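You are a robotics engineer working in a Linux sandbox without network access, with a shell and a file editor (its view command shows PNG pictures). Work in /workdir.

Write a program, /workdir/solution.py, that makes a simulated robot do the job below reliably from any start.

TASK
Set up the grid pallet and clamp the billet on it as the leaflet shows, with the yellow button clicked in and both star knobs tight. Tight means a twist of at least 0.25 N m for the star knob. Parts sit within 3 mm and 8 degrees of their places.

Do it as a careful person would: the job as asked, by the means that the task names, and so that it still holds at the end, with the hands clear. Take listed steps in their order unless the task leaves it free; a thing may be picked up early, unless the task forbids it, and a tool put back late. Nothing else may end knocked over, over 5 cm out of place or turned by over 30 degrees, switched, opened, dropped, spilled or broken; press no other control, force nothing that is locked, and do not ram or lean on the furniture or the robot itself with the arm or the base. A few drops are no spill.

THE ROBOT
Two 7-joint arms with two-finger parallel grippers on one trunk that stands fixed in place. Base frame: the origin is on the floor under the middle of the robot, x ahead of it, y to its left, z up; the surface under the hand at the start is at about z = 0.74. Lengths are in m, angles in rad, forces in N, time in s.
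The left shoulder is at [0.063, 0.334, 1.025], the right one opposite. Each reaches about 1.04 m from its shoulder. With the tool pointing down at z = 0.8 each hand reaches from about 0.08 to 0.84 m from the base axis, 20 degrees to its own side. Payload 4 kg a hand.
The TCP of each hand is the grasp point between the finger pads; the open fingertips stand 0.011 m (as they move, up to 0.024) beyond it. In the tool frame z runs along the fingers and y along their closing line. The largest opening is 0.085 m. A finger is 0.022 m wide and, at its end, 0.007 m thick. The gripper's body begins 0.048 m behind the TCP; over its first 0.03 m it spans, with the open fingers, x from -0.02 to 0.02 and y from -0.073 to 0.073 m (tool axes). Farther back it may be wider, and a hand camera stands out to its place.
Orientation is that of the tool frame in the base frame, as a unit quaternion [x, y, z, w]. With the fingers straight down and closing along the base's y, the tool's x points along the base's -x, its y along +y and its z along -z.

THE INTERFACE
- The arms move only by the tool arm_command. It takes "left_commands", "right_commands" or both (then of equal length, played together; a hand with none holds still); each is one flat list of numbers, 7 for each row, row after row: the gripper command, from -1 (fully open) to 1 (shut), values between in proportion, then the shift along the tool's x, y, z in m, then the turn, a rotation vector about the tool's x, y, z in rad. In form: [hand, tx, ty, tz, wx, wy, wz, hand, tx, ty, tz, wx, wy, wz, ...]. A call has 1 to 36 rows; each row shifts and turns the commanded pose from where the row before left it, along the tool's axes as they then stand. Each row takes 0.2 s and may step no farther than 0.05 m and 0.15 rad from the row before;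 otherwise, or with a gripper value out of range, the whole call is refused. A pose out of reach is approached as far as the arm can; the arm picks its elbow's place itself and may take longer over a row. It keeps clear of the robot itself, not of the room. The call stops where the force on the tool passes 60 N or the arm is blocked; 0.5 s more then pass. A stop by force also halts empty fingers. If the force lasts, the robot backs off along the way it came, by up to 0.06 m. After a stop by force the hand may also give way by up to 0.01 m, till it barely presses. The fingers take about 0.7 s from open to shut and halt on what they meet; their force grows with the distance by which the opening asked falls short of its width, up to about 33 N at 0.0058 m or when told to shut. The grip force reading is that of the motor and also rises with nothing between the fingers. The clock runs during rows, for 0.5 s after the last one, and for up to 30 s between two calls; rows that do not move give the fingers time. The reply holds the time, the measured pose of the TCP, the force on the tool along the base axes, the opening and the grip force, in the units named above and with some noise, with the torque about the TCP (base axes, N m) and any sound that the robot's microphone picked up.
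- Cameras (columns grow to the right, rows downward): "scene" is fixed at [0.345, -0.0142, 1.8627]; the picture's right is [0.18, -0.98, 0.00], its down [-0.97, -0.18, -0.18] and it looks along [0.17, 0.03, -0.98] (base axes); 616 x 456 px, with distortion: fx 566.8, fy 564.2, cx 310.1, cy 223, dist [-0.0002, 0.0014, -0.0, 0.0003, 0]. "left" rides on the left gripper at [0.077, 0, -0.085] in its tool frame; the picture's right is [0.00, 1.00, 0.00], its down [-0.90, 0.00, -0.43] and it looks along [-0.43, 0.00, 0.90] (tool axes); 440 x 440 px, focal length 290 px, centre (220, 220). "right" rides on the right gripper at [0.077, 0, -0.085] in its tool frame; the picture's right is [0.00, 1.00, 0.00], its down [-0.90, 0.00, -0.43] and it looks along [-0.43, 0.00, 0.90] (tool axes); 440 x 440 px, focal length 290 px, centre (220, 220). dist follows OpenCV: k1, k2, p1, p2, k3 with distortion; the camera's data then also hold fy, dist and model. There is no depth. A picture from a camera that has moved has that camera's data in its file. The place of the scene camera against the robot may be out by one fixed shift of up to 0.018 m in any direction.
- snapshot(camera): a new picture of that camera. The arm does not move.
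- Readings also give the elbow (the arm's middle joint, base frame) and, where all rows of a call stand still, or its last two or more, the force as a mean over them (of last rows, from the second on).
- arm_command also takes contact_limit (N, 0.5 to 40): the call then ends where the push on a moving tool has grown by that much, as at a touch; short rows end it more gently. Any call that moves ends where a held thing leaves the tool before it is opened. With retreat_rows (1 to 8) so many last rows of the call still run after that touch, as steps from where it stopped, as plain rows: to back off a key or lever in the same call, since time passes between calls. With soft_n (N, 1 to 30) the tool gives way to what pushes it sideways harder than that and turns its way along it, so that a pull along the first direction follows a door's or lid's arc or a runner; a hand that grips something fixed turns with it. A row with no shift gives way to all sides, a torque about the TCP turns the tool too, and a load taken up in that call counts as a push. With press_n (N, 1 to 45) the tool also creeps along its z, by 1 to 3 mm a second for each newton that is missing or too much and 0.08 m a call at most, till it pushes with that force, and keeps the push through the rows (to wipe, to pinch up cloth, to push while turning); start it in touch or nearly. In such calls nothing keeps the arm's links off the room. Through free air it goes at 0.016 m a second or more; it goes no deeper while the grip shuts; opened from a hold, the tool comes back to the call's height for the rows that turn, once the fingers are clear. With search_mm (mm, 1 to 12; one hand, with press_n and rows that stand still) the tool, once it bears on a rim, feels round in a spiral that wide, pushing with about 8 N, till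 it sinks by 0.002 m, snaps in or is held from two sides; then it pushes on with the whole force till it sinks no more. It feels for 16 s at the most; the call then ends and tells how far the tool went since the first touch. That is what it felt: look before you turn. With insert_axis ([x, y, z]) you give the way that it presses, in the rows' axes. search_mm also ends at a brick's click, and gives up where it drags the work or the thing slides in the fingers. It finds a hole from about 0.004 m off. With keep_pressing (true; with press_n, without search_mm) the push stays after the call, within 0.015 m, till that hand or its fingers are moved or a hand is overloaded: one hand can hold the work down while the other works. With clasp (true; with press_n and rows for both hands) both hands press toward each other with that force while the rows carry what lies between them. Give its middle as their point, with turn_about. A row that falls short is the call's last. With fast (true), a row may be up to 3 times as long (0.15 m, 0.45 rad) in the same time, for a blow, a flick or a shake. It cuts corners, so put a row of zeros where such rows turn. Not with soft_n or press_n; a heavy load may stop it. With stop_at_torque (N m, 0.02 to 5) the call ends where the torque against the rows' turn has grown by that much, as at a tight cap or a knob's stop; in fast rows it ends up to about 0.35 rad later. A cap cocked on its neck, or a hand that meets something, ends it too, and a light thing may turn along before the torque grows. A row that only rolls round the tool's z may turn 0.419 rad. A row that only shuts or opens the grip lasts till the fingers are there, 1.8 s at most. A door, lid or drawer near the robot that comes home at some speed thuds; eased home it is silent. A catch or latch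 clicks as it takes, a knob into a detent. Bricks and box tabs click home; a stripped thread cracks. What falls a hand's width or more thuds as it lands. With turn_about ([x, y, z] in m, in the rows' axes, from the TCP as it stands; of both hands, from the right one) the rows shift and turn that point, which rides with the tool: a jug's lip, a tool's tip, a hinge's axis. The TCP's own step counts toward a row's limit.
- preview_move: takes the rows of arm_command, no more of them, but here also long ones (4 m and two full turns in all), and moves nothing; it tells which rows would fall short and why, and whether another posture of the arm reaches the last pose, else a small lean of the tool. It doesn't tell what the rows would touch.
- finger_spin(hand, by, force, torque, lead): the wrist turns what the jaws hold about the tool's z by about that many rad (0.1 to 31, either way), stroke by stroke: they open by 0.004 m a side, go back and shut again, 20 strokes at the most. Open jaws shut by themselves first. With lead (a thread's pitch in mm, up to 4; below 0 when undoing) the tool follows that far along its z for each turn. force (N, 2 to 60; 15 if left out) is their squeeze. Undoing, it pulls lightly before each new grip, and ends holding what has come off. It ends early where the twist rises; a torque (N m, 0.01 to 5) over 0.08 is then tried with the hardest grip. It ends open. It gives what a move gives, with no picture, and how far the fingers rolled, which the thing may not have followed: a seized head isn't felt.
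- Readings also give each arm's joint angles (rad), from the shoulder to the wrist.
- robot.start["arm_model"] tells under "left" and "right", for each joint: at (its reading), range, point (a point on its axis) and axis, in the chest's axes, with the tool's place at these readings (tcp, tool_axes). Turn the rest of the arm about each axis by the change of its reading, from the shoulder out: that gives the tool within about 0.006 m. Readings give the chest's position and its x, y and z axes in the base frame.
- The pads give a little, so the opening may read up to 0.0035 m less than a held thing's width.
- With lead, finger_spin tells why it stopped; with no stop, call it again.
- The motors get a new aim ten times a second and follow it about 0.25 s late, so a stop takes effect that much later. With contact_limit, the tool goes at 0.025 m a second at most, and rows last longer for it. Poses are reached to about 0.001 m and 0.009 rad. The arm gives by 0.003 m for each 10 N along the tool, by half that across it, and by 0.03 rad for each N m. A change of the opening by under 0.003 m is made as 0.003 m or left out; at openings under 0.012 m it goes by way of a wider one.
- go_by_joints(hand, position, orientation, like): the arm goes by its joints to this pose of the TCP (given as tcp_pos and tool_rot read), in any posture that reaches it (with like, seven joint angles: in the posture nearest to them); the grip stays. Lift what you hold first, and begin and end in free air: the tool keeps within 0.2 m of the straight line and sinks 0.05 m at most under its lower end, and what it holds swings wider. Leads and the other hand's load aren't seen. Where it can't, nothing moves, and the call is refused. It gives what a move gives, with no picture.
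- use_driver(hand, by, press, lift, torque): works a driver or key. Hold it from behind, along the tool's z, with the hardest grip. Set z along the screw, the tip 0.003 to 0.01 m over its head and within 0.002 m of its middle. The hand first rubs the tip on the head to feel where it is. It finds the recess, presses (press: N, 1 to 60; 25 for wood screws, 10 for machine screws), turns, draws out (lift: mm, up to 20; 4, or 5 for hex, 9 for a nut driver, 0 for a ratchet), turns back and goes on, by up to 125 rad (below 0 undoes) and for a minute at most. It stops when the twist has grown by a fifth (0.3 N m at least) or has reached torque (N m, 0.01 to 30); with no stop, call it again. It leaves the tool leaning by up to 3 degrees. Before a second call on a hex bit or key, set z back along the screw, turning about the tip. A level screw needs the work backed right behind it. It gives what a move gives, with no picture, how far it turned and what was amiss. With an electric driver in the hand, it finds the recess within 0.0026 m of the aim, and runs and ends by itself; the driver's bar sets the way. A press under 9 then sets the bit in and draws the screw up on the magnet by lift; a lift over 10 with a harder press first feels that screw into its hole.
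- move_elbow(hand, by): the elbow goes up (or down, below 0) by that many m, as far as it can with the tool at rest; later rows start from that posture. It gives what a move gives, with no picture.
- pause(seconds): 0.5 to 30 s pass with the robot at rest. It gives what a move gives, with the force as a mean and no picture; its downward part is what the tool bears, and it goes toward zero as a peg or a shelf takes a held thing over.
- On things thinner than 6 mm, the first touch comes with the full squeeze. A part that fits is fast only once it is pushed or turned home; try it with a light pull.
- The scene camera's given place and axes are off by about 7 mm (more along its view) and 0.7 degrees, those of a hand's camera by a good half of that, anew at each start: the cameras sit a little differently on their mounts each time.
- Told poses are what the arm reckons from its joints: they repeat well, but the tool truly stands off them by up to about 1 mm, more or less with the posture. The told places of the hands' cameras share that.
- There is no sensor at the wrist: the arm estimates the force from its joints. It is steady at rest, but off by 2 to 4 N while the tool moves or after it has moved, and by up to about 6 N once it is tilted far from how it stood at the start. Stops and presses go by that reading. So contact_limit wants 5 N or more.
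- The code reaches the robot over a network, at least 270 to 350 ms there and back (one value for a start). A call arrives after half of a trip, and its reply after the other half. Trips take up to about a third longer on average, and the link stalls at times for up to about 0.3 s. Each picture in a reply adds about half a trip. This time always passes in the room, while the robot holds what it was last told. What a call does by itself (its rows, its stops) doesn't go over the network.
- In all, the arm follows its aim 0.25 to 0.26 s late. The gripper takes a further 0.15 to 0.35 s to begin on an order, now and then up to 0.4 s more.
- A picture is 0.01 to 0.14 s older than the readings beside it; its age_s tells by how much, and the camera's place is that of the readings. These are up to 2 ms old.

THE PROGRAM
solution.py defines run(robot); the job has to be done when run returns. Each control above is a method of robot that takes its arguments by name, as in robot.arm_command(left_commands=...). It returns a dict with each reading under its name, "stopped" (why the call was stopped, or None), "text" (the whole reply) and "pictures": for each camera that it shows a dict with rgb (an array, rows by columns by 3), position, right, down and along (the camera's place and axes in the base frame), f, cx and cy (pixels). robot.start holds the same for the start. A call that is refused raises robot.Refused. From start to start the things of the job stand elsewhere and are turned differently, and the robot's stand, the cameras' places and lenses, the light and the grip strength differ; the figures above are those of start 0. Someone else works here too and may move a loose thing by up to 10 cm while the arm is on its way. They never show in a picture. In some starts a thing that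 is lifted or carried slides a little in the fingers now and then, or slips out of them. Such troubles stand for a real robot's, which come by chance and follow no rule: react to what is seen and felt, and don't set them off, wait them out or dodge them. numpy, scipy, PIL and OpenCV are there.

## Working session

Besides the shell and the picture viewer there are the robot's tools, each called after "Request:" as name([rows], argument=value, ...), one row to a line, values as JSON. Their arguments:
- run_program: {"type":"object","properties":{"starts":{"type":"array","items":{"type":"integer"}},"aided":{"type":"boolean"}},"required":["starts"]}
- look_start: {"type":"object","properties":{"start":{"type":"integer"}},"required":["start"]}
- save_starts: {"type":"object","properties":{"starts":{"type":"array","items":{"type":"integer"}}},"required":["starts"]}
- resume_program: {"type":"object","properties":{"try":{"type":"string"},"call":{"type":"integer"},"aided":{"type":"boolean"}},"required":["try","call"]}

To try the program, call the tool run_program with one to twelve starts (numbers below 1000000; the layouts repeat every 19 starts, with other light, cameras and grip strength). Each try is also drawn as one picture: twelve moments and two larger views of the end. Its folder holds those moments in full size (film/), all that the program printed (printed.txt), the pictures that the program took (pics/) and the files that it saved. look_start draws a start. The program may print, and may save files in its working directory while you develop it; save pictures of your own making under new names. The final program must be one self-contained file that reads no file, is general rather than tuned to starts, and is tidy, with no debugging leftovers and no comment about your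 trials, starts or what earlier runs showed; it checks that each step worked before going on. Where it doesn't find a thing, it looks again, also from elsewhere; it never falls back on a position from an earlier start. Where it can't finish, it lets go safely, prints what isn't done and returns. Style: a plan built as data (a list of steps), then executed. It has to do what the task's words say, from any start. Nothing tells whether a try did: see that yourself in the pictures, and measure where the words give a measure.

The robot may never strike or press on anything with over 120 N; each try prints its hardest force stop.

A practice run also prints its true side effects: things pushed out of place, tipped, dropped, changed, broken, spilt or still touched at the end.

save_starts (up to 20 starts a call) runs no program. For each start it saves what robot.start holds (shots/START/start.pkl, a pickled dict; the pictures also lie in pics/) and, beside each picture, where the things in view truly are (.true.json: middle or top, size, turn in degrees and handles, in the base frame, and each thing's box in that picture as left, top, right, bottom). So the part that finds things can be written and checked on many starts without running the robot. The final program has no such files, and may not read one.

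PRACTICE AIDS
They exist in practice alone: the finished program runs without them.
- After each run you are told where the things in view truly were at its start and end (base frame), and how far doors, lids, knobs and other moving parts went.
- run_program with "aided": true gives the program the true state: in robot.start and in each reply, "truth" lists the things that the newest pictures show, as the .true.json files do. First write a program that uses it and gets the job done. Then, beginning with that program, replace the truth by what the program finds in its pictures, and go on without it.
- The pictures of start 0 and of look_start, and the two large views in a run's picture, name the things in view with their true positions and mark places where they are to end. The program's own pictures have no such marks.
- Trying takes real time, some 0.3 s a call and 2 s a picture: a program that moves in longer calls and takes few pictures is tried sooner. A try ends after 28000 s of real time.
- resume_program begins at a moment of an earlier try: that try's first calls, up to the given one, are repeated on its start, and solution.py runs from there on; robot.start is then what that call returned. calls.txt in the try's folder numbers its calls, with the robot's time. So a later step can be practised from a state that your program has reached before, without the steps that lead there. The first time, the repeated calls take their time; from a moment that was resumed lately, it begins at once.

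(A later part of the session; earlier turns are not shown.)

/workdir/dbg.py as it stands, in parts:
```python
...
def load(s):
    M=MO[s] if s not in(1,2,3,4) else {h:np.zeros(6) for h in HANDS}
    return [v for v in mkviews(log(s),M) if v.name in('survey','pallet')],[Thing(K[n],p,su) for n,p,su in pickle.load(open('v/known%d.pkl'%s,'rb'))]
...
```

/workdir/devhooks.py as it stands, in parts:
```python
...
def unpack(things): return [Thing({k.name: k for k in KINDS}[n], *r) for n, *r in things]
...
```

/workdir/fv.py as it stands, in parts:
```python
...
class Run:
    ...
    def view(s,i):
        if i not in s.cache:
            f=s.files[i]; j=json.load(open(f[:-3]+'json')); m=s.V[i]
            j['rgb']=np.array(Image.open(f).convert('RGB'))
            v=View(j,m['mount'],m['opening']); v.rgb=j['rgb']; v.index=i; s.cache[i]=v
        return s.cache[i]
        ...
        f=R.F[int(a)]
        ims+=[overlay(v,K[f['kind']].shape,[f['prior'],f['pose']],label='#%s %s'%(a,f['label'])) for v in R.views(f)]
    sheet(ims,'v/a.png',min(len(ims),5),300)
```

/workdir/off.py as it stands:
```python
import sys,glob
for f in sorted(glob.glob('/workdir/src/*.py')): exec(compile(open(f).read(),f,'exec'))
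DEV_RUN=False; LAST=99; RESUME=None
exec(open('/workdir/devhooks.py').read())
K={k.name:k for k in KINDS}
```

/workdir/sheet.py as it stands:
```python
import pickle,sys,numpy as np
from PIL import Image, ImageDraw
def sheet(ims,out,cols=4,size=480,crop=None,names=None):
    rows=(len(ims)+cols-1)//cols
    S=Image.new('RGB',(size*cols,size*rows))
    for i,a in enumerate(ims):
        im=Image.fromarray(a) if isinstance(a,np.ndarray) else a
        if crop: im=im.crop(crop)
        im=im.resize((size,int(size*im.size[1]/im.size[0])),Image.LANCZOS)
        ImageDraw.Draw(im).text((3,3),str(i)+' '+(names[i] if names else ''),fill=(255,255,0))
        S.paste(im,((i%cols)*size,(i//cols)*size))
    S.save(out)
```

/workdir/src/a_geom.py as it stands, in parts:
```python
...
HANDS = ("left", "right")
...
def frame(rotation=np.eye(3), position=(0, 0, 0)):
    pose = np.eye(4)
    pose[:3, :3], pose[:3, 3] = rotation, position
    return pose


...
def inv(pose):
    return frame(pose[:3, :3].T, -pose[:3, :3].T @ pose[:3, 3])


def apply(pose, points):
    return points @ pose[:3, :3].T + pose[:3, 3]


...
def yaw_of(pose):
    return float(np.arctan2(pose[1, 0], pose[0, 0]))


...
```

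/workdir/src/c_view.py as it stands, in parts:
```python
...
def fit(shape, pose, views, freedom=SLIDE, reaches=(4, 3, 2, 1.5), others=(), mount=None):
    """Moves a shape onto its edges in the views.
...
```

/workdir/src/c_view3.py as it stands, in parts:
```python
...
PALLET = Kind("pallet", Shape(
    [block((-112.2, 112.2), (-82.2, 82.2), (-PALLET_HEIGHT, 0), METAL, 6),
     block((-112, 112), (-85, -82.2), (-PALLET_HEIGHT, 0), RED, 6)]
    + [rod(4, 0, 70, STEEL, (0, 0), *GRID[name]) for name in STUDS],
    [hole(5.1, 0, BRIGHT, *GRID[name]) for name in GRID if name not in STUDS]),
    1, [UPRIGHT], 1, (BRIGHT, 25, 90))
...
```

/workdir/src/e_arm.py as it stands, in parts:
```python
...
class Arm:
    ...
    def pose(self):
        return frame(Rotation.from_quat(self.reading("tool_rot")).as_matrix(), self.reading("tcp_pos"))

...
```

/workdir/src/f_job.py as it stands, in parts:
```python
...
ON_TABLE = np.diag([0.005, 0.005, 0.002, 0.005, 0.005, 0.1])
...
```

Request:
run_program(starts=[0,1,2,4])

```text
start 0: the program ran to its end; ended at 3043 s after 1615 calls; force stops 0; side effects: none; picture: runs/013_start0/film.png
truly, at the start (base frame, m): grid pallet middle [0.57, 0.009, 0.788], turned -105.0 degrees; rest pad middle [0.444, 0.309, 0.751], turned -152.0 degrees; rest pad middle [0.385, 0.203, 0.751], turned 70.0 degrees; rest pad middle [0.391, 0.249, 0.751], turned -21.0 degrees; rest pad middle [0.393, 0.394, 0.751], turned 76.0 degrees; stop pin middle [0.581, -0.217, 0.76], turned 178.0 degrees; stop pin middle [0.719, -0.412, 0.76], turned 161.0 degrees; stop pin middle [0.582, -0.419, 0.76], turned -60.0 degrees; heel post middle [0.463, 0.148, 0.749], turned 9.0 degrees; heel post middle [0.46, 0.418, 0.764],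 turned -143.0 degrees; aluminium billet middle [0.403, -0.045, 0.752], turned -93.0 degrees; side jaw middle [0.363, -0.151, 0.755], turned 7.0 degrees; strap clamp middle [0.661, 0.434, 0.747], turned 143.0 degrees; thick washer middle [0.381, 0.06, 0.744], turned 60.0 degrees; strap clamp middle [0.567, 0.435, 0.747], turned -175.0 degrees; thick washer middle [0.46, 0.182, 0.744], turned 54.0 degrees
truly, at the end (base frame, m): grid pallet middle [0.57, 0.009, 0.788], turned -105.0 degrees; rest pad middle [0.444, 0.309, 0.751], turned -152.0 degrees; rest pad middle [0.385, 0.203, 0.751], turned 70.0 degrees; rest pad middle [0.579, 0.038, 0.766], turned 53.0 degrees; rest pad middle [0.393, 0.394, 0.751], turned 76.0 degrees; stop pin middle [0.581, -0.217, 0.76], turned 178.0 degrees; stop pin middle [0.719, -0.412, 0.76], turned 161.0 degrees; stop pin middle [0.582, -0.419, 0.76], turned -60.0 degrees; heel post middle [0.463, 0.148, 0.749], turned 9.0 degrees; heel post middle [0.46, 0.418, 0.764], turned -143.0 degrees; aluminium billet middle [0.403, -0.045, 0.752], turned -93.0 degrees; side jaw middle [0.363, -0.151, 0.755], turned 7.0 degrees; strap clamp middle [0.661, 0.434, 0.747], turned 143.0 degrees; thick washer middle [0.381, 0.06, 0.744], turned 60.0 degrees; strap clamp middle [0.567, 0.435, 0.747], turned -175.0 degrees; thick washer middle [0.46, 0.182, 0.744], turned 54.0 degrees
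rest pad on C3: the rest pad doesn't sit right
rest pad on C3: no way to bring a rest pad there
rest pad on C3: no way to bring a rest pad there
rest pad on C3: no way to bring a rest pad there
rest pad on C3: no way to bring a rest pad there
rest pad on C3: no way to bring a rest pad there
rest pad on C3: no way to bring a rest pad there
rest pad on C3: no way to bring a rest pad there
rest pad on C3: no way to bring a rest pad there
rest pad on C3: no way to bring a rest pad there
not done: rest pad on C3

start 1: the program ran to its end; ended at 1304 s after 645 calls; force stops 0; side effects: none; picture: runs/013_start1/film.png
truly, at the start (base frame, m): grid pallet middle [0.501, -0.069, 0.788], turned -90.0 degrees; rest pad middle [0.443, 0.26, 0.751], turned -37.0 degrees; rest pad middle [0.653, 0.031, 0.751], turned -68.0 degrees; rest pad middle [0.316, 0.142, 0.76], turned -56.0 degrees; rest pad middle [0.649, -0.075, 0.751], turned 167.0 degrees; stop pin middle [0.413, -0.247, 0.76], turned -63.0 degrees; stop pin middle [0.522, -0.26, 0.76], turned -161.0 degrees; stop pin middle [0.671, -0.383, 0.76], turned 1.0 degrees; heel post middle [0.356, 0.145, 0.764], turned -54.0 degrees; heel post middle [0.411, 0.175, 0.764], turned -59.0 degrees; aluminium billet middle [0.339, 0.032, 0.752], turned -99.0 degrees; side jaw middle [0.454, -0.407, 0.755], turned 92.0 degrees; strap clamp middle [0.65, 0.322, 0.747], turned -42.0 degrees; thick washer middle [0.309, 0.146, 0.744], turned -161.0 degrees; strap clamp middle [0.458, 0.107, 0.747], turned 179.0 degrees; thick washer middle [0.364, 0.204, 0.744], turned 46.0 degrees
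truly, at the end (base frame, m): aluminium billet middle [0.339, 0.032, 0.752], turned -99.0 degrees; side jaw middle [0.454, -0.407, 0.755], turned 92.0 degrees; strap clamp middle [0.65, 0.322, 0.747], turned -42.0 degrees; star knob middle [0.362, -0.284, 0.751], turned 29.0 degrees; star knob middle [0.502, -0.519, 0.751], turned 5.0 degrees; jaw holder middle [0.38, -0.38, 0.751], turned -90.0 degrees; pin holder middle [0.57, -0.35, 0.751], turned -90.0 degrees
rest pad on C3: the rest pad slipped out of the fingers
rest pad on E3: the rest pad lies otherwise than it seemed
rest pad on E2: no way to bring a rest pad there
rest pad on E2: no way to bring a rest pad there
button on G5: the pallet isn't where it was
button on G5: the pallet isn't where it was
button on G5: the button lies otherwise than it seemed
button on G5: the button lies otherwise than it seemed
button on G5: the pallet isn't where it was
button on G5: the pallet isn't where it was
button on G5: the button slipped out of the fingers
button on G5: the button slipped out of the fingers
button on G5: the pallet isn't where it was
button on G5: the button isn't where it was
not done: button on G5

start 2: the program ran to its end; ended at 1908 s after 962 calls; force stops 0; side effects: none; picture: runs/013_start2/film.png
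truly, at the start (base frame, m): grid pallet middle [0.569, -0.073, 0.788], turned -92.0 degrees; rest pad middle [0.435, 0.15, 0.751], turned -173.0 degrees; rest pad middle [0.484, 0.243, 0.751], turned 73.0 degrees; rest pad middle [0.34, 0.082, 0.751], turned -16.0 degrees; rest pad middle [0.402, 0.014, 0.751], turned 65.0 degrees; stop pin middle [0.351, -0.256, 0.76], turned -126.0 degrees; stop pin middle [0.689, -0.292, 0.76], turned -16.0 degrees; stop pin middle [0.6, -0.229, 0.76], turned 38.0 degrees; heel post middle [0.485, 0.297, 0.764], turned 37.0 degrees; heel post middle [0.339, 0.039, 0.764], turned -36.0 degrees; aluminium billet middle [0.397, -0.109, 0.752], turned -159.0 degrees; side jaw middle [0.738, -0.397, 0.755], turned -22.0 degrees; strap clamp middle [0.515, 0.113, 0.747], turned 120.0 degrees; thick washer middle [0.739, 0.208, 0.744], turned -58.0 degrees; strap clamp middle [0.811, 0.153, 0.747], turned 53.0 degrees; thick washer middle [0.543, 0.384, 0.744], turned -60.0 degrees
truly, at the end (base frame, m): grid pallet middle [0.569, -0.073, 0.788], turned -92.0 degrees; rest pad middle [0.435, 0.15, 0.751], turned -173.0 degrees; rest pad middle [0.569, -0.103, 0.766], turned 21.0 degrees; rest pad middle [0.571, -0.044, 0.766], turned 31.0 degrees; rest pad middle [0.402, 0.014, 0.751], turned 65.0 degrees; stop pin middle [0.351, -0.256, 0.76], turned -126.0 degrees; stop pin middle [0.689, -0.292, 0.76], turned -16.0 degrees; stop pin middle [0.6, -0.229, 0.76], turned 38.0 degrees; heel post middle [0.485, 0.297, 0.764], turned 37.0 degrees; heel post middle [0.339, 0.039, 0.764], turned -36.0 degrees; aluminium billet middle [0.397, -0.109, 0.752], turned -159.0 degrees; side jaw middle [0.738, -0.397, 0.755], turned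 -22.0 degrees; strap clamp middle [0.515, 0.113, 0.747], turned 120.0 degrees; thick washer middle [0.739, 0.208, 0.744], turned -58.0 degrees; strap clamp middle [0.811, 0.153, 0.747], turned 53.0 degrees; thick washer middle [0.543, 0.384, 0.744], turned -60.0 degrees
rest pad on E3: the rest pad doesn't sit right
rest pad on E3: no way to bring a rest pad there
rest pad on E3: no way to bring a rest pad there
rest pad on E3: no way to bring a rest pad there
rest pad on E3: no way to bring a rest pad there
rest pad on E3: no way to bring a rest pad there
rest pad on E3: no way to bring a rest pad there
rest pad on E3: no way to bring a rest pad there
rest pad on E3: no way to bring a rest pad there
rest pad on E3: no way to bring a rest pad there
not done: rest pad on E3

start 4: the program ran to its end; ended at 945 s after 481 calls; force stops 0; side effects: none; picture: runs/013_start4/film.png
truly, at the start (base frame, m): grid pallet middle [0.663, -0.22, 0.788], turned 114.0 degrees; rest pad middle [0.61, 0.001, 0.751], turned 138.0 degrees; rest pad middle [0.584, 0.269, 0.751], turned -102.0 degrees; rest pad middle [0.503, -0.136, 0.751], turned 145.0 degrees; rest pad middle [0.577, 0.132, 0.751], turned 154.0 degrees; stop pin middle [0.548, -0.573, 0.76], turned -68.0 degrees; stop pin middle [0.691, -0.573, 0.76], turned 108.0 degrees; stop pin middle [0.432, -0.38, 0.76], turned 67.0 degrees; heel post middle [0.736, 0.217, 0.764], turned 33.0 degrees; heel post middle [0.41, -0.063, 0.764], turned 61.0 degrees; aluminium billet middle [0.479, -0.296, 0.752], turned 83.0 degrees; side jaw middle [0.595, -0.466, 0.756], turned 92.0 degrees; strap clamp middle [0.47, -0.017, 0.747], turned 175.0 degrees; thick washer middle [0.46, 0.047,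 0.744], turned -103.0 degrees; strap clamp middle [0.403, -0.205, 0.747], turned 73.0 degrees; thick washer middle [0.725, -0.045, 0.744], turned -42.0 degrees
truly, at the end (base frame, m): grid pallet middle [0.659, -0.218, 0.788], turned 115.0 degrees; rest pad middle [0.645, -0.192, 0.766], turned -120.0 degrees; stop pin middle [0.618, -0.204, 0.775], turned -121.0 degrees; heel post middle [0.696, -0.301, 0.778], turned -37.0 degrees; aluminium billet middle [0.479, -0.296, 0.752], turned 83.0 degrees; side jaw middle [0.595, -0.466, 0.756], turned 92.0 degrees; strap clamp middle [0.47, -0.017, 0.747], turned 175.0 degrees; thick washer middle [0.46, 0.047, 0.744], turned -103.0 degrees; strap clamp middle [0.403, -0.205, 0.747], turned 73.0 degrees; star knob middle [0.432, -0.124, 0.751], turned -147.0 degrees; star knob middle [0.599, -0.585, 0.751], turned 6.0 degrees; data button middle [0.56, -0.161, 0.773], turned -143.0 degrees; jaw holder middle [0.528, -0.488, 0.751], turned -105.0 degrees; socket screw middle [0.65, 0.717, 0.761], turned -90.0 degrees; pin holder middle [0.67, -0.45, 0.751], turned -90.0 degrees; bronze silencer middle [0.65, 0.801, 0.778], turned -90.0 degrees
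button on G5: the pallet isn't where it was
button on G5: the pallet isn't where it was
button on G5: the button lies otherwise than it seemed
button on G5: the button lies otherwise than it seemed
button on G5: the button lies otherwise than it seemed
button on G5: the button lies otherwise than it seemed
button on G5: the button lies otherwise than it seemed
button on G5: the pallet isn't where it was
button on G5: the pallet isn't where it was
button on G5: the pallet isn't where it was
not done: button on G5
```

```bash
cd /workdir; for s in 0 2; do grep -v '^   c' runs/013_start$s/log.txt | sed -n '/^STEP 0/,$p' | grep -v "^elbow\|^travel" | head -24 | cut -c1-200; echo; done; for s in 1 4; do grep -v '^   c' runs/013_start$s/log.txt | sed -n '/^STEP 0/,$p' | grep  "placed\|seated\|MISHAP\|STEP"  | cut -c1-120 | head -56; echo; done
```

```text
STEP 0 call 53 real 165
HOP c53 rest pad C3 right last cost 4.1 from [0.392 0.25  0.751] [ 1. -0.  0.] to [0.577 0.038 0.764] [75.  0.  0.] w18
 fit#0 sight rest pad s0.80 d [-1.8  0.1 -0. ] r [ 0.  -0.  -1.6]
 fit#1 held rest pad s0.64 d [ 0.5 -0.2 -0.5] r [-0.  -0.6 -0. ]
 fit#2 pallet pallet s0.92 d [-0.2 -0.  -0.1] r [-0.1 -0.2  0. ]
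 fit#3 held rest pad s0.42 d [-0.  -0.  -0.3] r [-0.  -0.2 -0. ]
 fit#4 pallet pallet s0.91 d [-0.2 -0.  -0.1] r [-0.  -0.1  0. ]
seated at [-1.546 -0.226 12.999]
seated at [0.654 0.074 1.999]
 fit#5 pallet pallet s0.92 d [ 0.1 -0.2  0. ] r [-0.  0.  0.]
 fit#6 placed rest pad s0.47 d [0.5 0.5 0. ] r [0.  0.  0.3]
 fit#7 pallet pallet s0.87 d [0.4 0.  0.1] r [0.2 0.1 0. ]
 fit#8 placed rest pad s0.72 d [-0.4  0.8  2.3] r [0.3 0.6 0.2]
 fit#9 sight rest pad s0.73 d [-0.5  0.4  0.5] r [ 0.1  0.1 -2.1]
MISHAP the rest pad doesn't sit right
MISHAP no way to bring a rest pad there
search rest pad [0.394 0.394 0.751] lacking 1 [28, 29, 30]
   rest pad [0.385 0.204 0.751] tilt 0 yaw 1 s0.74
search rest pad [0.385 0.204 0.751] lacking 1 [31, 32, 33]
search rest pad [0.385 0.204 0.751] lacking 0 [34, 35, 36, 37, 38, 39, 40, 41, 42, 43, 44, 45]
   rest pad [0.578 0.039 0.775] tilt 180 yaw -179 s0.60
search rest pad [0.577 0.039 0.766] lacking 0 [46, 47, 48]
search rest pad [0.577 0.039 0.766] lacking 0 [49, 50, 51, 52, 53, 54, 55, 56, 57, 58, 59, 60]
search rest pad [0.577 0.039 0.766] lacking 0 [61, 62, 63, 64, 65, 66, 67, 68, 69, 70, 71, 72, 73, 74, 75, 76, 77, 78]

STEP 0 call 53 real 186
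HOP c53 rest pad C3 right last cost 4.1 from [0.339 0.082 0.751] [40. -0.  0.] to [ 0.572 -0.045  0.763] [88. -0.  0.] w18
 fit#0 sight rest pad s0.76 d [ 1.2 -0.7 -0.1] r [-0.   0.1 -0.5]
 fit#1 held rest pad s0.69 d [ 0.2 -0.1 -1.4] r [-0.  -0.3 -0. ]
 fit#2 pallet pallet s0.92 d [-0.  -0.2 -0.1] r [-0.  -0.1  0. ]
 fit#3 held rest pad s0.46 d [ 0.1 -0.2  0. ] r [-0.  -0.2 -0. ]
 fit#4 pallet pallet s0.92 d [-0.1  0.2 -0. ] r [ 0. -0.  0.]
seated at [-0.052  1.048  3.282]
seated at [-0.052  1.048  3.282]
 fit#5 pallet pallet s0.92 d [-0.   0.  -0.1] r [-0. -0. -0.]
 fit#6 placed rest pad s0.49 d [-0.6 -0.6  0.1] r [-0.  -0.  -0.2]
 fit#7 pallet pallet s0.92 d [0.  0.1 0.1] r [ 0.   0.1 -0. ]
 fit#8 placed rest pad s0.72 d [-0.2 -0.2  2.1] r [-0.6 -1.   0.3]
STEP 1 call 78 real 268
HOP c78 rest pad E3 left last cost 4.1 from [0.484 0.243 0.751] [-40.  -0.  -0.] to [ 0.569 -0.104  0.763] [-92.   0.  -0.] w18
 fit#9 sight rest pad s0.79 d [-0.1  0.2 -0.2] r [-0.   0.   1.4]
 fit#10 held rest pad s0.60 d [ 0.2  0.  -0.8] r [ 0.  -0.1  0. ]
 fit#11 pallet pallet s0.93 d [-1.1  1.4  1.2] r [-0.1 -0.  -0. ]
 fit#12 held rest pad s0.46 d [ 0.   0.2 -0.2] r [ 0.  -0.2  0. ]
 fit#13 pallet pallet s0.93 d [ 0.1 -0.1 -0.3] r [-0. -0.  0.]
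seated at [-0.194  0.087  1.596]
seated at [-0.194  0.087  1.596]
 fit#14 pallet pallet s0.93 d [-0.   0.3  0.1] r [-0. -0. -0.]
 fit#15 placed rest pad s0.47 d [-0.2  0.1  0.1] r [0.  0.  0.3]

STEP 0 call 76 real 281
MISHAP the rest pad slipped out of the fingers
seated at [-0.76   1.142 11.868]
seated at [ 0.24  -1.558  0.868]
 fit#7 placed rest pad s0.52 d [ 0.2 -0.6 -0. ] r [ 0.  -0.  -0.2]
STEP 1 call 119 real 400
MISHAP the rest pad lies otherwise than it seemed
seated at [ 0.193 -0.222  2.387]
seated at [ 0.193 -0.222  2.387]
 fit#15 placed rest pad s0.50 d [ 0.3 -0.2  0.1] r [0.  0.  0.7]
STEP 2 call 143 real 458
seated at [0.215 0.232 0.436]
seated at [0.215 0.232 0.436]
 fit#22 placed rest pad s0.68 d [0.2 0.5 0.2] r [ 0.   0.  -0.4]
STEP 3 call 163 real 503
MISHAP no way to bring a rest pad there
MISHAP no way to bring a rest pad there
seated at [0.498 0.145 1.301]
seated at [0.498 0.145 1.301]
 fit#33 placed rest pad s0.64 d [-0.5  0.4  0.1] r [ 0.   0.  -0.1]
STEP 4 call 229 real 702
seated at [ 0.018 -0.031  8.678]
seated at [ 3.618  1.069 -2.322]
 fit#40 placed stop pin s0.66 d [ 0.2  0.4 -0.1] r [-0.   0.  -1.3]
STEP 5 call 248 real 785
seated at [-0.331 -0.081  0.037]
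seated at [-0.331 -0.081  0.037]
 fit#47 placed stop pin s0.71 d [ 0.5  0.  -0.1] r [ 0.  0. -4.]
STEP 6 call 266 real 824
seated at [-0.143  0.025 -0.306]
seated at [-0.143  0.025 -0.306]
 fit#54 placed stop pin s0.70 d [ 0.6  0.4 -0.2] r [-0.   0.   0.3]
STEP 7 call 284 real 862
seated at [ 0.568 -0.39   9.835]
seated at [-0.732 -2.09  -0.865]
 fit#61 placed heel post s0.75 d [-0.4 -0.2 -0.4] r [-0.   0.  -5.2]
STEP 8 call 303 real 927
seated at [-0.04  -0.452  0.355]
seated at [-0.04  -0.452  0.355]
 fit#68 placed heel post s0.78 d [-0.4  0.5 -0.4] r [-0.  0.  3.]
STEP 9 call 320 real 967
seated at [ 0.484 -0.21  10.966]
seated at [1.584 2.39  1.566]
MISHAP the pallet isn't where it was
MISHAP the pallet isn't where it was
MISHAP the button lies otherwise than it seemed
MISHAP the button lies otherwise than it seemed
MISHAP the pallet isn't where it was
MISHAP the pallet isn't where it was
MISHAP the button slipped out of the fingers
MISHAP the button slipped out of the fingers
MISHAP the pallet isn't where it was
MISHAP the button isn't where it was

STEP 0 call 54 real 180
seated at [-0.096 -0.393  1.679]
seated at [-0.096 -0.393  1.679]
 fit#6 placed rest pad s0.59 d [-1.   0.5  0. ] r [-0. -0. -1.]
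STEP 1 call 72 real 241
seated at [0.783 0.01  1.016]
seated at [0.783 0.01  1.016]
 fit#13 placed rest pad s0.38 d [0.8 0.  0. ] r [ 0.   0.  -1.2]
 fit#15 placed rest pad s0.65 d [ 0.6 -0.   1.8] r [-2.6 -0.9  0.2]
STEP 2 call 98 real 304
seated at [0.519 0.03  2.333]
seated at [0.519 0.03  2.333]
 fit#22 placed rest pad s0.55 d [-0.4 -0.1  0.2] r [ 0.   0.  -0.4]
STEP 3 call 116 real 347
seated at [ 0.797 -0.002  2.807]
seated at [ 0.797 -0.002  2.807]
 fit#29 placed rest pad s0.67 d [-0.1  0.8  0.2] r [-0.  -0.   0.2]
STEP 4 call 133 real 383
seated at [-0.368  0.114 -0.191]
seated at [-0.368  0.114 -0.191]
 fit#36 placed stop pin s0.81 d [ 0.1  0.2 -0.1] r [-0.   0.  -1.4]
STEP 5 call 150 real 422
seated at [ 0.021 -0.016  0.238]
seated at [ 0.021 -0.016  0.238]
 fit#43 placed stop pin s0.79 d [ 0.1  0.4 -0.2] r [-0.   0.  -1.6]
STEP 6 call 167 real 463
seated at [ 0.31  -0.01   0.254]
seated at [ 0.31  -0.01   0.254]
 fit#50 placed stop pin s0.78 d [ 0.1  0.2 -0.3] r [-0.   0.  -0.2]
STEP 7 call 185 real 508
seated at [0.542 0.082 0.275]
seated at [0.542 0.082 0.275]
 fit#57 placed heel post s0.77 d [ 0.6 -0.4 -0.3] r [ 0.   0.  -4.3]
STEP 8 call 203 real 550
seated at [-0.208 -0.189  8.614]
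seated at [-1.408  0.911  0.014]
 fit#64 placed heel post s0.77 d [-0.4 -0.  -0.5] r [0.  0.  0.4]
STEP 9 call 223 real 621
seated at [-0.177 -0.061 11.503]
seated at [-6.177  3.139  1.803]
MISHAP the pallet isn't where it was
MISHAP the pallet isn't where it was
MISHAP the button lies otherwise than it seemed
MISHAP the button lies otherwise than it seemed
MISHAP the button lies otherwise than it seemed
MISHAP the button lies otherwise than it seemed
MISHAP the button lies otherwise than it seemed
MISHAP the pallet isn't where it was
MISHAP the pallet isn't where it was
MISHAP the pallet isn't where it was
```

```bash
cd /workdir; export OMP_NUM_THREADS=1 OPENBLAS_NUM_THREADS=1; python3 fv.py 013_start0 0 1 3 6 8 013_start2 1 3 6 8
```

```text
(no output)
```

View /workdir/v/a.png

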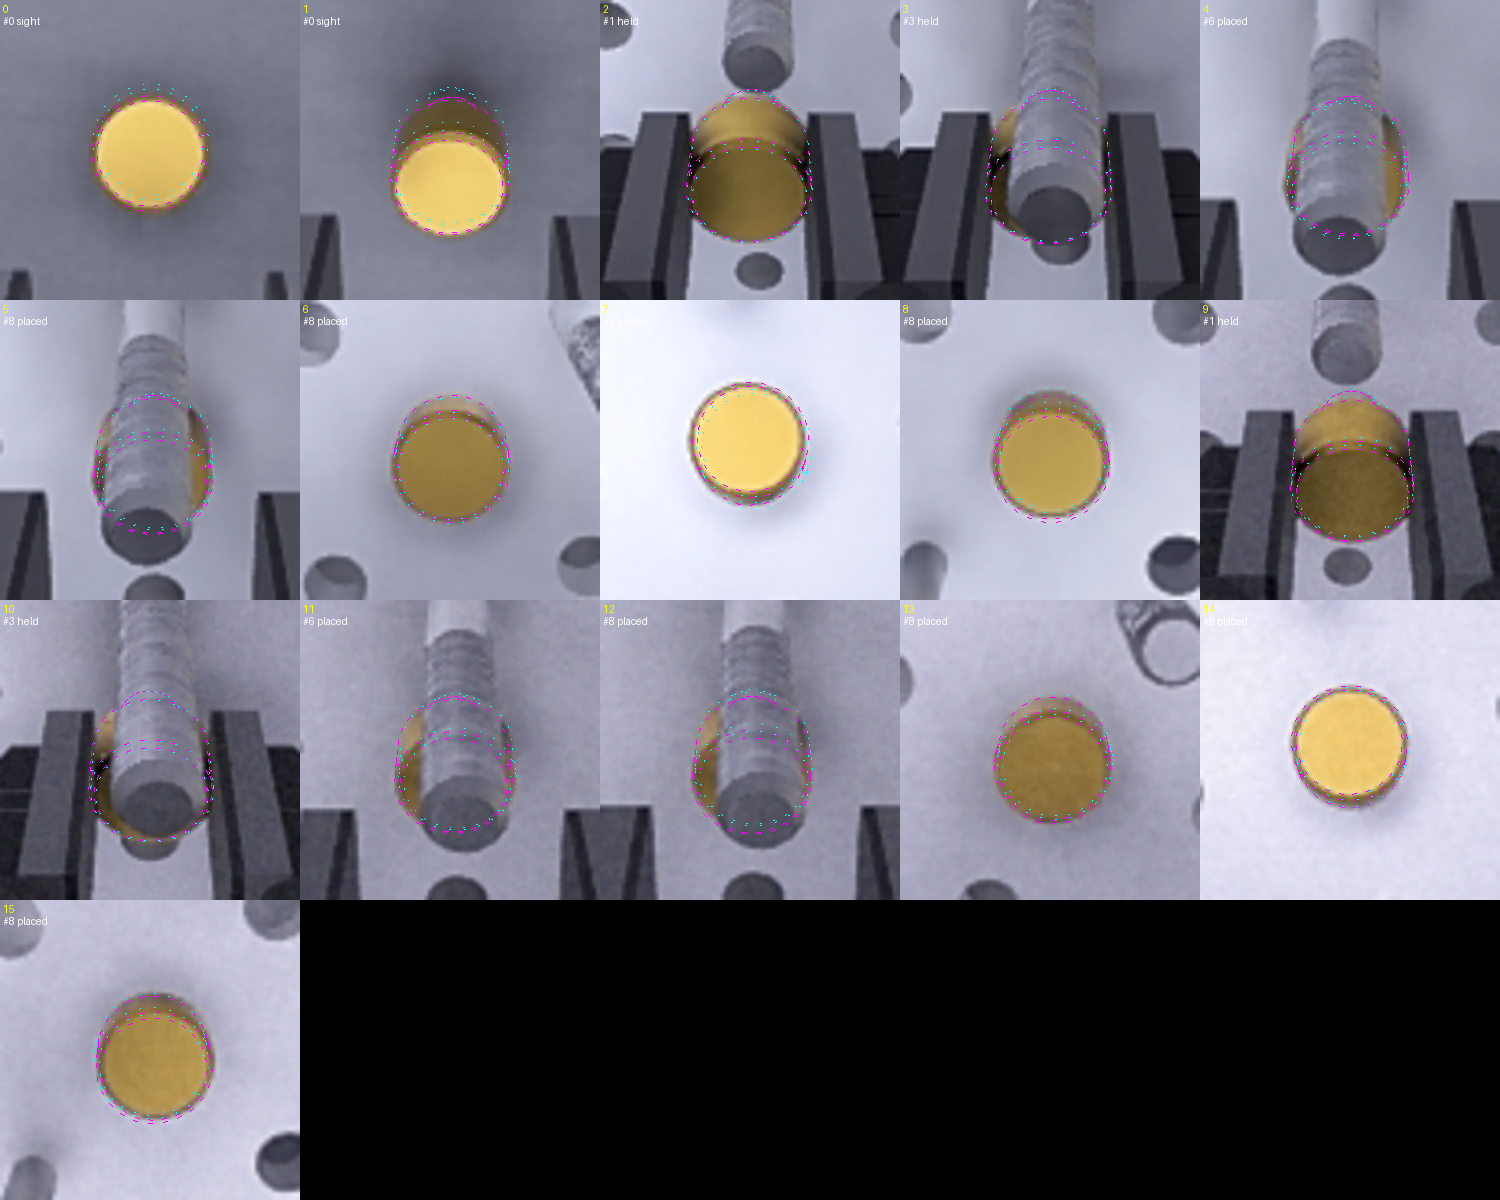

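```bash
cd /workdir; p(){ sed -n "/^STEP $2 /,/^STEP $(($2+1)) /p" runs/013_start$1/log.txt | grep -v "^travel\|^elbow" | sed 's/ q \[[^]]*\]//; s/; the commanded.*//; s/stopped in row//; s/the force on the tool changed by as much as was asked/touch/' | cut -c1-210 | sed -n "$3"; echo; }; p 1 4 '1,26p'; p 4 8 '1,26p'; p 4 9 '1,40p'
```

```text
STEP 4 call 229 real 702
HOP c229 stop pin B2 left last cost 3.7 from [ 0.413 -0.247  0.76 ] [-45.   0.  -0.] to [ 0.472 -0.008  0.765] [-0. -0. -0.] w16
   c travel 27 1.350 0.000
   c230 t522 r n13  err [0.5 0.3 1.3] [0 2 3] F [1. 1. 2.] w26.4 
   c travel 43 2.311 0.000
   c231 t527 l n21  err [ 0.8 -1.1 -1.6] [4 2 4] F [-1.  1.  0.] w23.5 
   c travel 9 0.475 0.001
   c233 t530 l n4  err [ 1.4 -0.5  1.1] [2 4 1] F [-0.  1.  1.] w23.5 
 fit#34 sight stop pin s0.86 d [ 0.2 -0.8 -0.7] r [ 0.1  0.2 -2.2]
   c235 t532 l n8 {'contact_limit': 7} err [ 0.7  0.4 -0.2] [0 0 2] F [ 0. -3.  3.] w23.5 
   c236 t534 l n1  err [ 0.7  0.5 -0.1] [0 0 2] F [ 0. -3.  3.] w16.1 
   c237 t535 l n3  err [0.7 0.7 0.4] [0 0 2] F [-2. -0. -1.] w16.1 
   c238 t537 l n3  err [ 0.9 -0.1  0.1] [0 0 1] F [-2. -2. -2.] w16.1 
   c travel 15 0.763 0.006
   c239 t540 l n9  err [-0.4  0.5 -0. ] [7 4 2] F [-1. -2.  2.] w16.1 
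 fit#35 held stop pin s0.73 d [-1.3  0.5  0. ] r [-0.   0.2 -0. ]
 fit#36 pallet pallet s0.92 d [ 0.5 -1.7  0.2] r [ 0.1 -0.1  0. ]
   c241 t542 l n4 {'contact_limit': 7} err [ 0.3 -0.8  0.3] [4 1 1] F [0. 1. 2.] w16.1 
 fit#37 held stop pin s0.59 d [-0.  -0.   0.1] r [-0.   0.4  0. ]
 fit#38 pallet pallet s0.91 d [ 0.1  0.4 -0.1] r [-0. -0.  0.]
   c243 t543 l n1 {'contact_limit': 8} err [ 0.4 -0.  -0.4] [6 2 1] F [-1.  0.  1.] w16.1 
   c244 t545 l n8 {'contact_limit': 6} err [ 0.  -0.   9.7] [8 2 1] F [-2. -1.  3.] w16.1  5 (left hand): touch
seated at [ 0.018 -0.031  8.678]
   c245 t563 l n3 {'press_n': 8, 'search_mm': 4} err [  3.6   1.1 -11. ] [ 2 18 -1] F [-14.   1.   9.] w15.6 the left tool went since the first touch: [0.0037, 0.0009, -0.0016]
seated at [ 3.618  1.069 -2.322]
   c246 t565 l n1  err [0.  0.  0.2] [-2 -2  0] F [-5. -0. -1.] w24.5 

STEP 8 call 203 real 550
HOP c203 heel post G3 left last cost 3.3 from [0.737 0.216 0.763] [-3. 10.  0.] to [ 0.624 -0.139  0.765] [-46.  10.   0.] w18
   c travel 23 1.150 0.000
   c204 t396 r n11  err [ 0.6 -0.8 -0.2] [ 1 -4  5] F [ 1. -0.  3.] w27.6 
   c elbow [ 0.145  0.246  0.565  1.635 -0.169  1.213  0.347] [-0.27 -0.42 -0.16] chest axes: [[1.0, 0.0, 0.0], [0.0, 1.0, 0.0], [0.0, 0.0, 1.0]]
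   c travel 27 1.488 0.000
   c206 t403 l n13  err [-2.4 -1.3  0.3] [-1  8 -3] F [1. 0. 0.] w26.8 
   c travel 5 0.297 0.000
   c208 t406 l n2  err [-1.6 -1.3 -0.9] [-6  6 -5] F [0. 1. 1.] w26.8 
 fit#58 sight heel post s0.82 d [0.3 0.4 0.7] r [-0.1  0.3  0.6]
   c210 t409 l n11 {'contact_limit': 7} err [-1.5 -1.8 -1.4] [-3  3 -5] F [-0. -1.  3.] w26.8 
   c211 t410 l n1  err [-1.2 -1.2 -0.6] [-3  1 -5] F [-0. -1.  2.] w17.7 
   c212 t412 l n3  err [-1.3 -0.2 -0.2] [-1  5 -4] F [ 1. -1. -1.] w17.7 
   c213 t414 l n3  err [-1.1 -0.5 -0.5] [-1  5 -4] F [ 2.  1. -0.] w17.7 
   c travel 21 1.063 0.002
   c214 t417 l n10  err [-1.7  0.8  1.4] [ 0  4 -2] F [ 1. -2.  0.] w17.7 
 fit#59 held heel post s0.70 d [-0.5 -0.1 -0.1] r [-0.  -0.7 -0. ]
 fit#60 pallet pallet s0.91 d [ 1.1 -0.4  1.6] r [-0.  0.  0.]
   c216 t421 l n13 {'contact_limit': 7} err [-0.5 -1.2  0.1] [ 0  7 -1] F [3. 1. 1.] w17.7 
 fit#61 held heel post s0.61 d [-0.  -0.1  0.2] r [-0.   0.5 -0. ]
 fit#62 pallet pallet s0.89 d [ 0.   0.5 -0.3] r [-0.1  0.   0. ]
   c218 t422 l n1 {'contact_limit': 8} err [-1.2 -1.1 -0.3] [-2  8 -1] F [ 2.  2. -0.] w17.7 
   c219 t424 l n8 {'contact_limit': 6} err [-0.2 -0.2  9.6] [ 1  7 -1] F [3. 1. 0.] w17.7  6 (left hand): touch
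seated at [-0.208 -0.189  8.614]
   c220 t432 l n3 {'press_n': 8, 'search_mm': 4} err [-1.4  0.9 -8.6] [-13 -18 -10] F [4. 1. 1.] w17.7 the left tool went since the first touch: [-0.001, 0.0011, 0.0002] |  3 (left hand): it sank and bears agai
seated at [-1.408  0.911  0.014]

STEP 9 call 223 real 621
HOP c223 button G5 left last cost 9.5 from [ 0.417 -0.47   0.75 ] [-86.  50.   0.] to [ 0.571 -0.164  0.767] [-176.  -40.   -0.] w20
   c travel 19 0.956 0.011
   c224 t442 l n9  err [ 0.5 -0.1  0.4] [ 5 -2  4] F [0. 1. 0.] w26.4 
   c travel 5 0.552 0.001
   c226 t444 l n2  err [-0.5  0.9  0.8] [ 2 -1  1] F [2. 0. 0.] w26.4 
 fit#65 sight button s0.70 d [ 1.6 -0.1  1.5] r [0.1 0.  0.6]
   c228 t448 l n10 {'contact_limit': 7} err [-1.2  0.6 -0.3] [ 0  2 -3] F [0. 1. 0.] w26.4 
   c229 t449 l n1  err [-0.4  0.4 -0.5] [-1  0  0] F [0. 1. 0.] w19.9 
   c230 t451 l n3  err [-0.1  0.9 -0.1] [ 1  0 -2] F [0. 1. 0.] w19.9 
   c231 t452 l n2  err [-1.4  0.3 -0.2] [ 1  0 -2] F [ 1.  1. -1.] w19.9 
   c elbow [-0.965  1.154 -0.101  1.056 -1.129  0.333  1.506] [-0.11   0.679 -0.082] chest axes: [[1.0, 0.0, 0.0], [0.0, 1.0, 0.0], [0.0, 0.0, 1.0]]
   c travel 39 2.234 0.009
   c233 t461 l n21  err [-0.4  0.6 -1.3] [0 0 2] F [-0.  2.  1.] w19.9 
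 fit#66 held button s0.68 d [ 0.1 -0.3 -0.1] r [ 0.  -0.1 -0. ]
 fit#67 pallet pallet s0.80 d [-2.9  0.8 -1.5] r [ 0.  -0.2  0.1]
   c235 t463 l n4 {'contact_limit': 7} err [ 0.3  0.5 -0.4] [-1  1  0] F [ 1. -0.  1.] w19.9 
 fit#68 held button s0.71 d [ 0.1 -0.1 -0.1] r [ 0.   0.1 -0. ]
 fit#69 pallet pallet s0.84 d [-2.6  0.3  0.7] r [ 0.1 -0.2  0. ]
   c237 t466 l n2 {'contact_limit': 8} err [ 0.2 -0.1  1.1] [-8  1  0] F [1. 0. 1.] w19.9 
   c238 t468 l n5 {'contact_limit': 6} err [-0.1 -0.1  7.3] [-6  1 -2] F [0. 0. 3.] w19.9  5 (left hand): touch
seated at [-0.177 -0.061 11.503]
   c239 t482 l n3 {'press_n': 8, 'search_mm': 4} err [-5.9  3.1 -9.7] [-12  -5 -14] F [-1.  0.  3.] w19.9 the left tool went since the first touch: [-0.0062, 0.0035, -0.0096] |  3 (left hand): it sank and bears
seated at [-6.177  3.139  1.803]
   c240 t483 l n1  err [ 0.   0.1 -1.4] [0 3 0] F [-0.  1.  1.] w29.3 
   c241 t485 l n3  err [ 0.7  0.4 -0.6] [0 3 0] F [ 2.  0. -1.] w29.3 
   c elbow [-1.185  0.976  0.278  1.33   0.705  0.637  1.482] [ 0.494 -0.061 -0.21 ] chest axes: [[1.0, 0.0, 0.0], [0.0, 1.0, 0.0], [0.0, 0.0, 1.0]]
   c travel 53 2.650 0.000
   c243 t494 l n26  err [ 0.7  0.5 -0.2] [-1 -2  1] F [2. 0. 0.] w29.3 
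   c244 t495 r n1  err [0.6 0.4 0.2] [-1 -2  1] F [-2. -3.  4.] w0.0 
   c travel 25 1.250 0.000
   c245 t499 r n12  err [-0.8  0.3 -0.3] [-6  4  6] F [-1. -1.  4.] w0.0 
   c246 t501 r n4 {'contact_limit': 6} err [-0.4  0.8  1.7] [-2  2  6] F [ 2. -1.  7.] w0.0 heard: snap |  4 (right hand): touch
click touch [-0.365  0.768 -1.264]
   c247 t503 r n8 {'press_n': 35} err [-0.3  0.7 -0.3] [-2 -2  4] F [-8. -5. 34.] w0.0 
click [-0.365  0.768 -1.464] time_s: 503.1
left_tcp_pos: [0.4199, 0.5602, 1.0399]
left_tool_rot: [0.979, 0.197, 0.051, -0.01]
left_force: [2.3, 0.4, 0.2]
left_mean force: [2.33, 0.36, 0.43]
```

```bash
cd /workdir; export OMP_NUM_THREADS=1 OPENBLAS_NUM_THREADS=1; sed -i "s/sheet(ims,'v\/a.png',min(len(ims),5),300)/sheet(ims,'v\/a.png',min(len(ims),1500\/\/SZ),SZ)/; s/label='#%s %s'%(a,f\['label'\]))/size=SZ,label='#%s %s'%(a,f['label']))/; s/^    ims=\[\]/    ims=[]; SZ=int(os.environ.get('SZ',300))/" fv.py; SZ=500 python3 fv.py 013_start4 63 66 67 68 69 62; grep calibrated runs/013*/log.txt
```

```text
runs/013_start0/log.txt:calibrated left [-0.51  -4.035 -4.838 -1.635 -1.235  2.303] 0.937 [0.572 0.009 0.764]
runs/013_start0/log.txt:calibrated right [ 1.488 -0.976 -5.475  8.039  1.004 -3.383] 0.939 [0.57  0.009 0.764]
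runs/013_start1/log.txt:calibrated left [ 1.261  2.515 -1.745  0.27  -9.942 -2.605] 0.919 [ 0.503 -0.069  0.764]
runs/013_start1/log.txt:calibrated right [-1.262  2.916  4.582 -7.093  2.402 -1.295] 0.898 [ 0.502 -0.068  0.765]
runs/013_start2/log.txt:calibrated left [ 0.553 -0.22   4.18  10.24  -2.007 -0.092] 0.933 [ 0.569 -0.073  0.765]
runs/013_start2/log.txt:calibrated right [ -1.121  -0.715 -11.249  -0.431  -4.805   1.923] 0.933 [ 0.57  -0.074  0.763]
runs/013_start4/log.txt:calibrated left [-0.263  0.911  3.216 -7.713 -1.379 -1.811] 0.873 [ 0.662 -0.221  0.767]
runs/013_start4/log.txt:calibrated right [ 4.206  2.043  9.14  -7.27   2.822 -3.565] 0.931 [ 0.661 -0.221  0.765]
```

View /workdir/v/a.png

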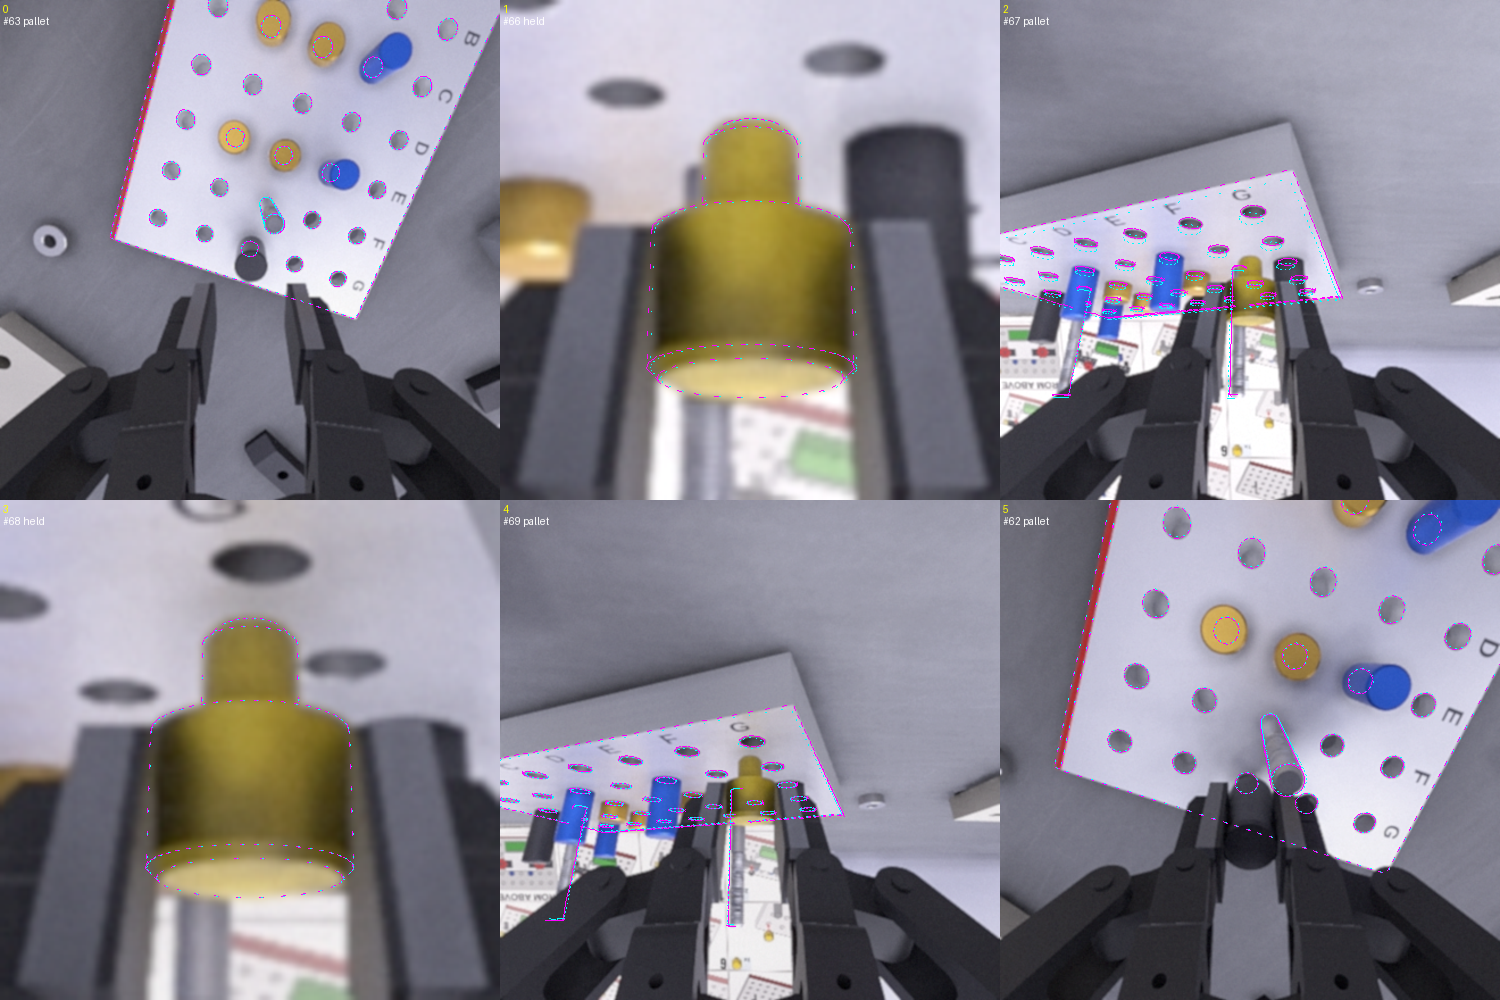

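```bash
cd /workdir; export OMP_NUM_THREADS=1 OPENBLAS_NUM_THREADS=1; python3 - <<'E'
from fv import *
for s in (0,1,2,3,4,5,6,7,19,22):
    st=pickle.load(open('shots/%d/start.pkl'%s,'rb'))
    o=[]
    for h in HANDS:
        p=st['pictures'][h]; tool=frame(Rotation.from_quat(st[h+'_tool_rot']).as_matrix(),st[h+'_tcp_pos'])
        o.append((p['f'],p['cx'],[k for k in p if k not in('rgb','f','cx','cy','position','right','down','along')],apply(inv(tool),np.array(p['position']))*1000))
    print(s,o)
R=Run('013_start4')
pal=unpack(pickle.load(open(R.dir+'/state00.pkl','rb'))['things'])[0].pose
for h in HANDS:
    idx=[i for i in range(20) if R.V[i]['hand']==h]
    for f in (0.98,0.99,1,1.01,1.02):
        V=[R.view(i) for i in idx]; m=R.V[19 if h=='right' else 15]['mount'].copy()
        for v in V: v.mount=m; v.focal=290*f
        M=fit(PALLET.shape,pal,V,ON_TABLE*3,(6,4,3,2,2,1.5,1.5,1.5),mount=m)
        print(h,f,m*1000,round(M.support,3),M.pose[:3,3]*1000,np.degrees(yaw_of(M.pose)).round(2),M.pose[:2,2]*1000)
E
```

```text
0 [(290.2, 220.0, ['age_s'], array([ 76.4,   0. , -84.2])), (290.2, 220.0, ['age_s'], array([ 78.032,  -0.068, -84.056]))]
1 [(290.2, 220.0, ['age_s'], array([ 76.532,  -0.347, -84.453])), (290.2, 220.0, ['age_s'], array([ 77.233,   0.6  , -83.755]))]
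2 [(290.2, 220.0, ['age_s'], array([ 76.999,   0.286, -84.201])), (290.2, 220.0, ['age_s'], array([ 75.5,  -0.8, -81.5]))]
3 [(290.2, 220.0, ['age_s'], array([ 76.799,   0.654, -84.4  ])), (290.2, 220.0, ['age_s'], array([ 77.034,  -0.678, -83.956]))]
4 [(290.2, 220.0, ['age_s'], array([ 76.5,   0. , -84.3])), (290.2, 220.0, ['age_s'], array([ 77.6,   0.4, -84.2]))]
5 [(290.2, 220.0, ['age_s'], array([ 77.2,   0.2, -84.4])), (290.2, 220.0, ['age_s'], array([ 77.07 ,  -0.778, -83.848]))]
6 [(290.2, 220.0, ['age_s'], array([ 77.133,  -0.223, -84.255])), (290.2, 220.0, ['age_s'], array([ 76.234,   0.547, -83.853]))]
7 [(290.2, 220.0, ['age_s'], array([ 76.632,  -0.6  , -84.053])), (290.2, 220.0, ['age_s'], array([ 76.7,   0.7, -83.9]))]
19 [(290.2, 220.0, ['age_s'], array([ 76.731,  -0.1  , -84.354])), (290.2, 220.0, ['age_s'], array([ 76.699,   0.553, -83.7  ]))]
22 [(290.2, 220.0, ['age_s'], array([ 77. ,  -0.7, -84.3])), (290.2, 220.0, ['age_s'], array([ 76.898,   0.954, -83.8  ]))]
left 0.98 [ 1.228  0.458  8.519 -9.492 -6.506 -1.363] 0.87 [ 661.876 -221.1    767.068] 114.18 [-3.272 -2.941]
left 0.99 [ 0.523  0.721  6.045 -8.504 -4.052 -1.608] 0.871 [ 661.911 -221.068  766.813] 114.18 [-2.125 -1.587]
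left 1 [-0.229  0.963  3.623 -7.653 -1.501 -1.903] 0.872 [ 661.945 -221.031  766.505] 114.19 [-1.039 -0.215]
left 1.01 [-0.983  1.161  1.092 -6.917  1.018 -2.174] 0.872 [ 661.977 -220.996  766.297] 114.19 [0.016 1.081]
left 1.02 [-1.751  1.375 -1.41  -6.162  3.532 -2.385] 0.869 [ 662.007 -220.963  766.064] 114.19 [1.055 2.316]
right 0.98 [  3.879   0.818  14.745 -11.481   4.003  -3.723] 0.884 [ 660.843 -221.328  765.065] 114.14 [0.902 1.953]
right 0.99 [ 4.063  1.443 12.098 -9.275  3.322 -3.598] 0.917 [ 660.835 -221.333  764.994] 114.13 [-0.676  1.572]
right 1 [ 4.188  2.014  9.337 -7.355  2.889 -3.578] 0.932 [ 660.844 -221.352  764.902] 114.13 [-1.579  0.552]
right 1.01 [ 4.269  2.507  6.515 -5.765  2.621 -3.61 ] 0.929 [ 660.849 -221.358  764.772] 114.13 [-2.263 -0.891]
right 1.02 [ 4.359  3.091  3.667 -3.862  2.341 -3.6  ] 0.913 [ 660.863 -221.372  764.71 ] 114.14 [-2.891 -2.411]
```

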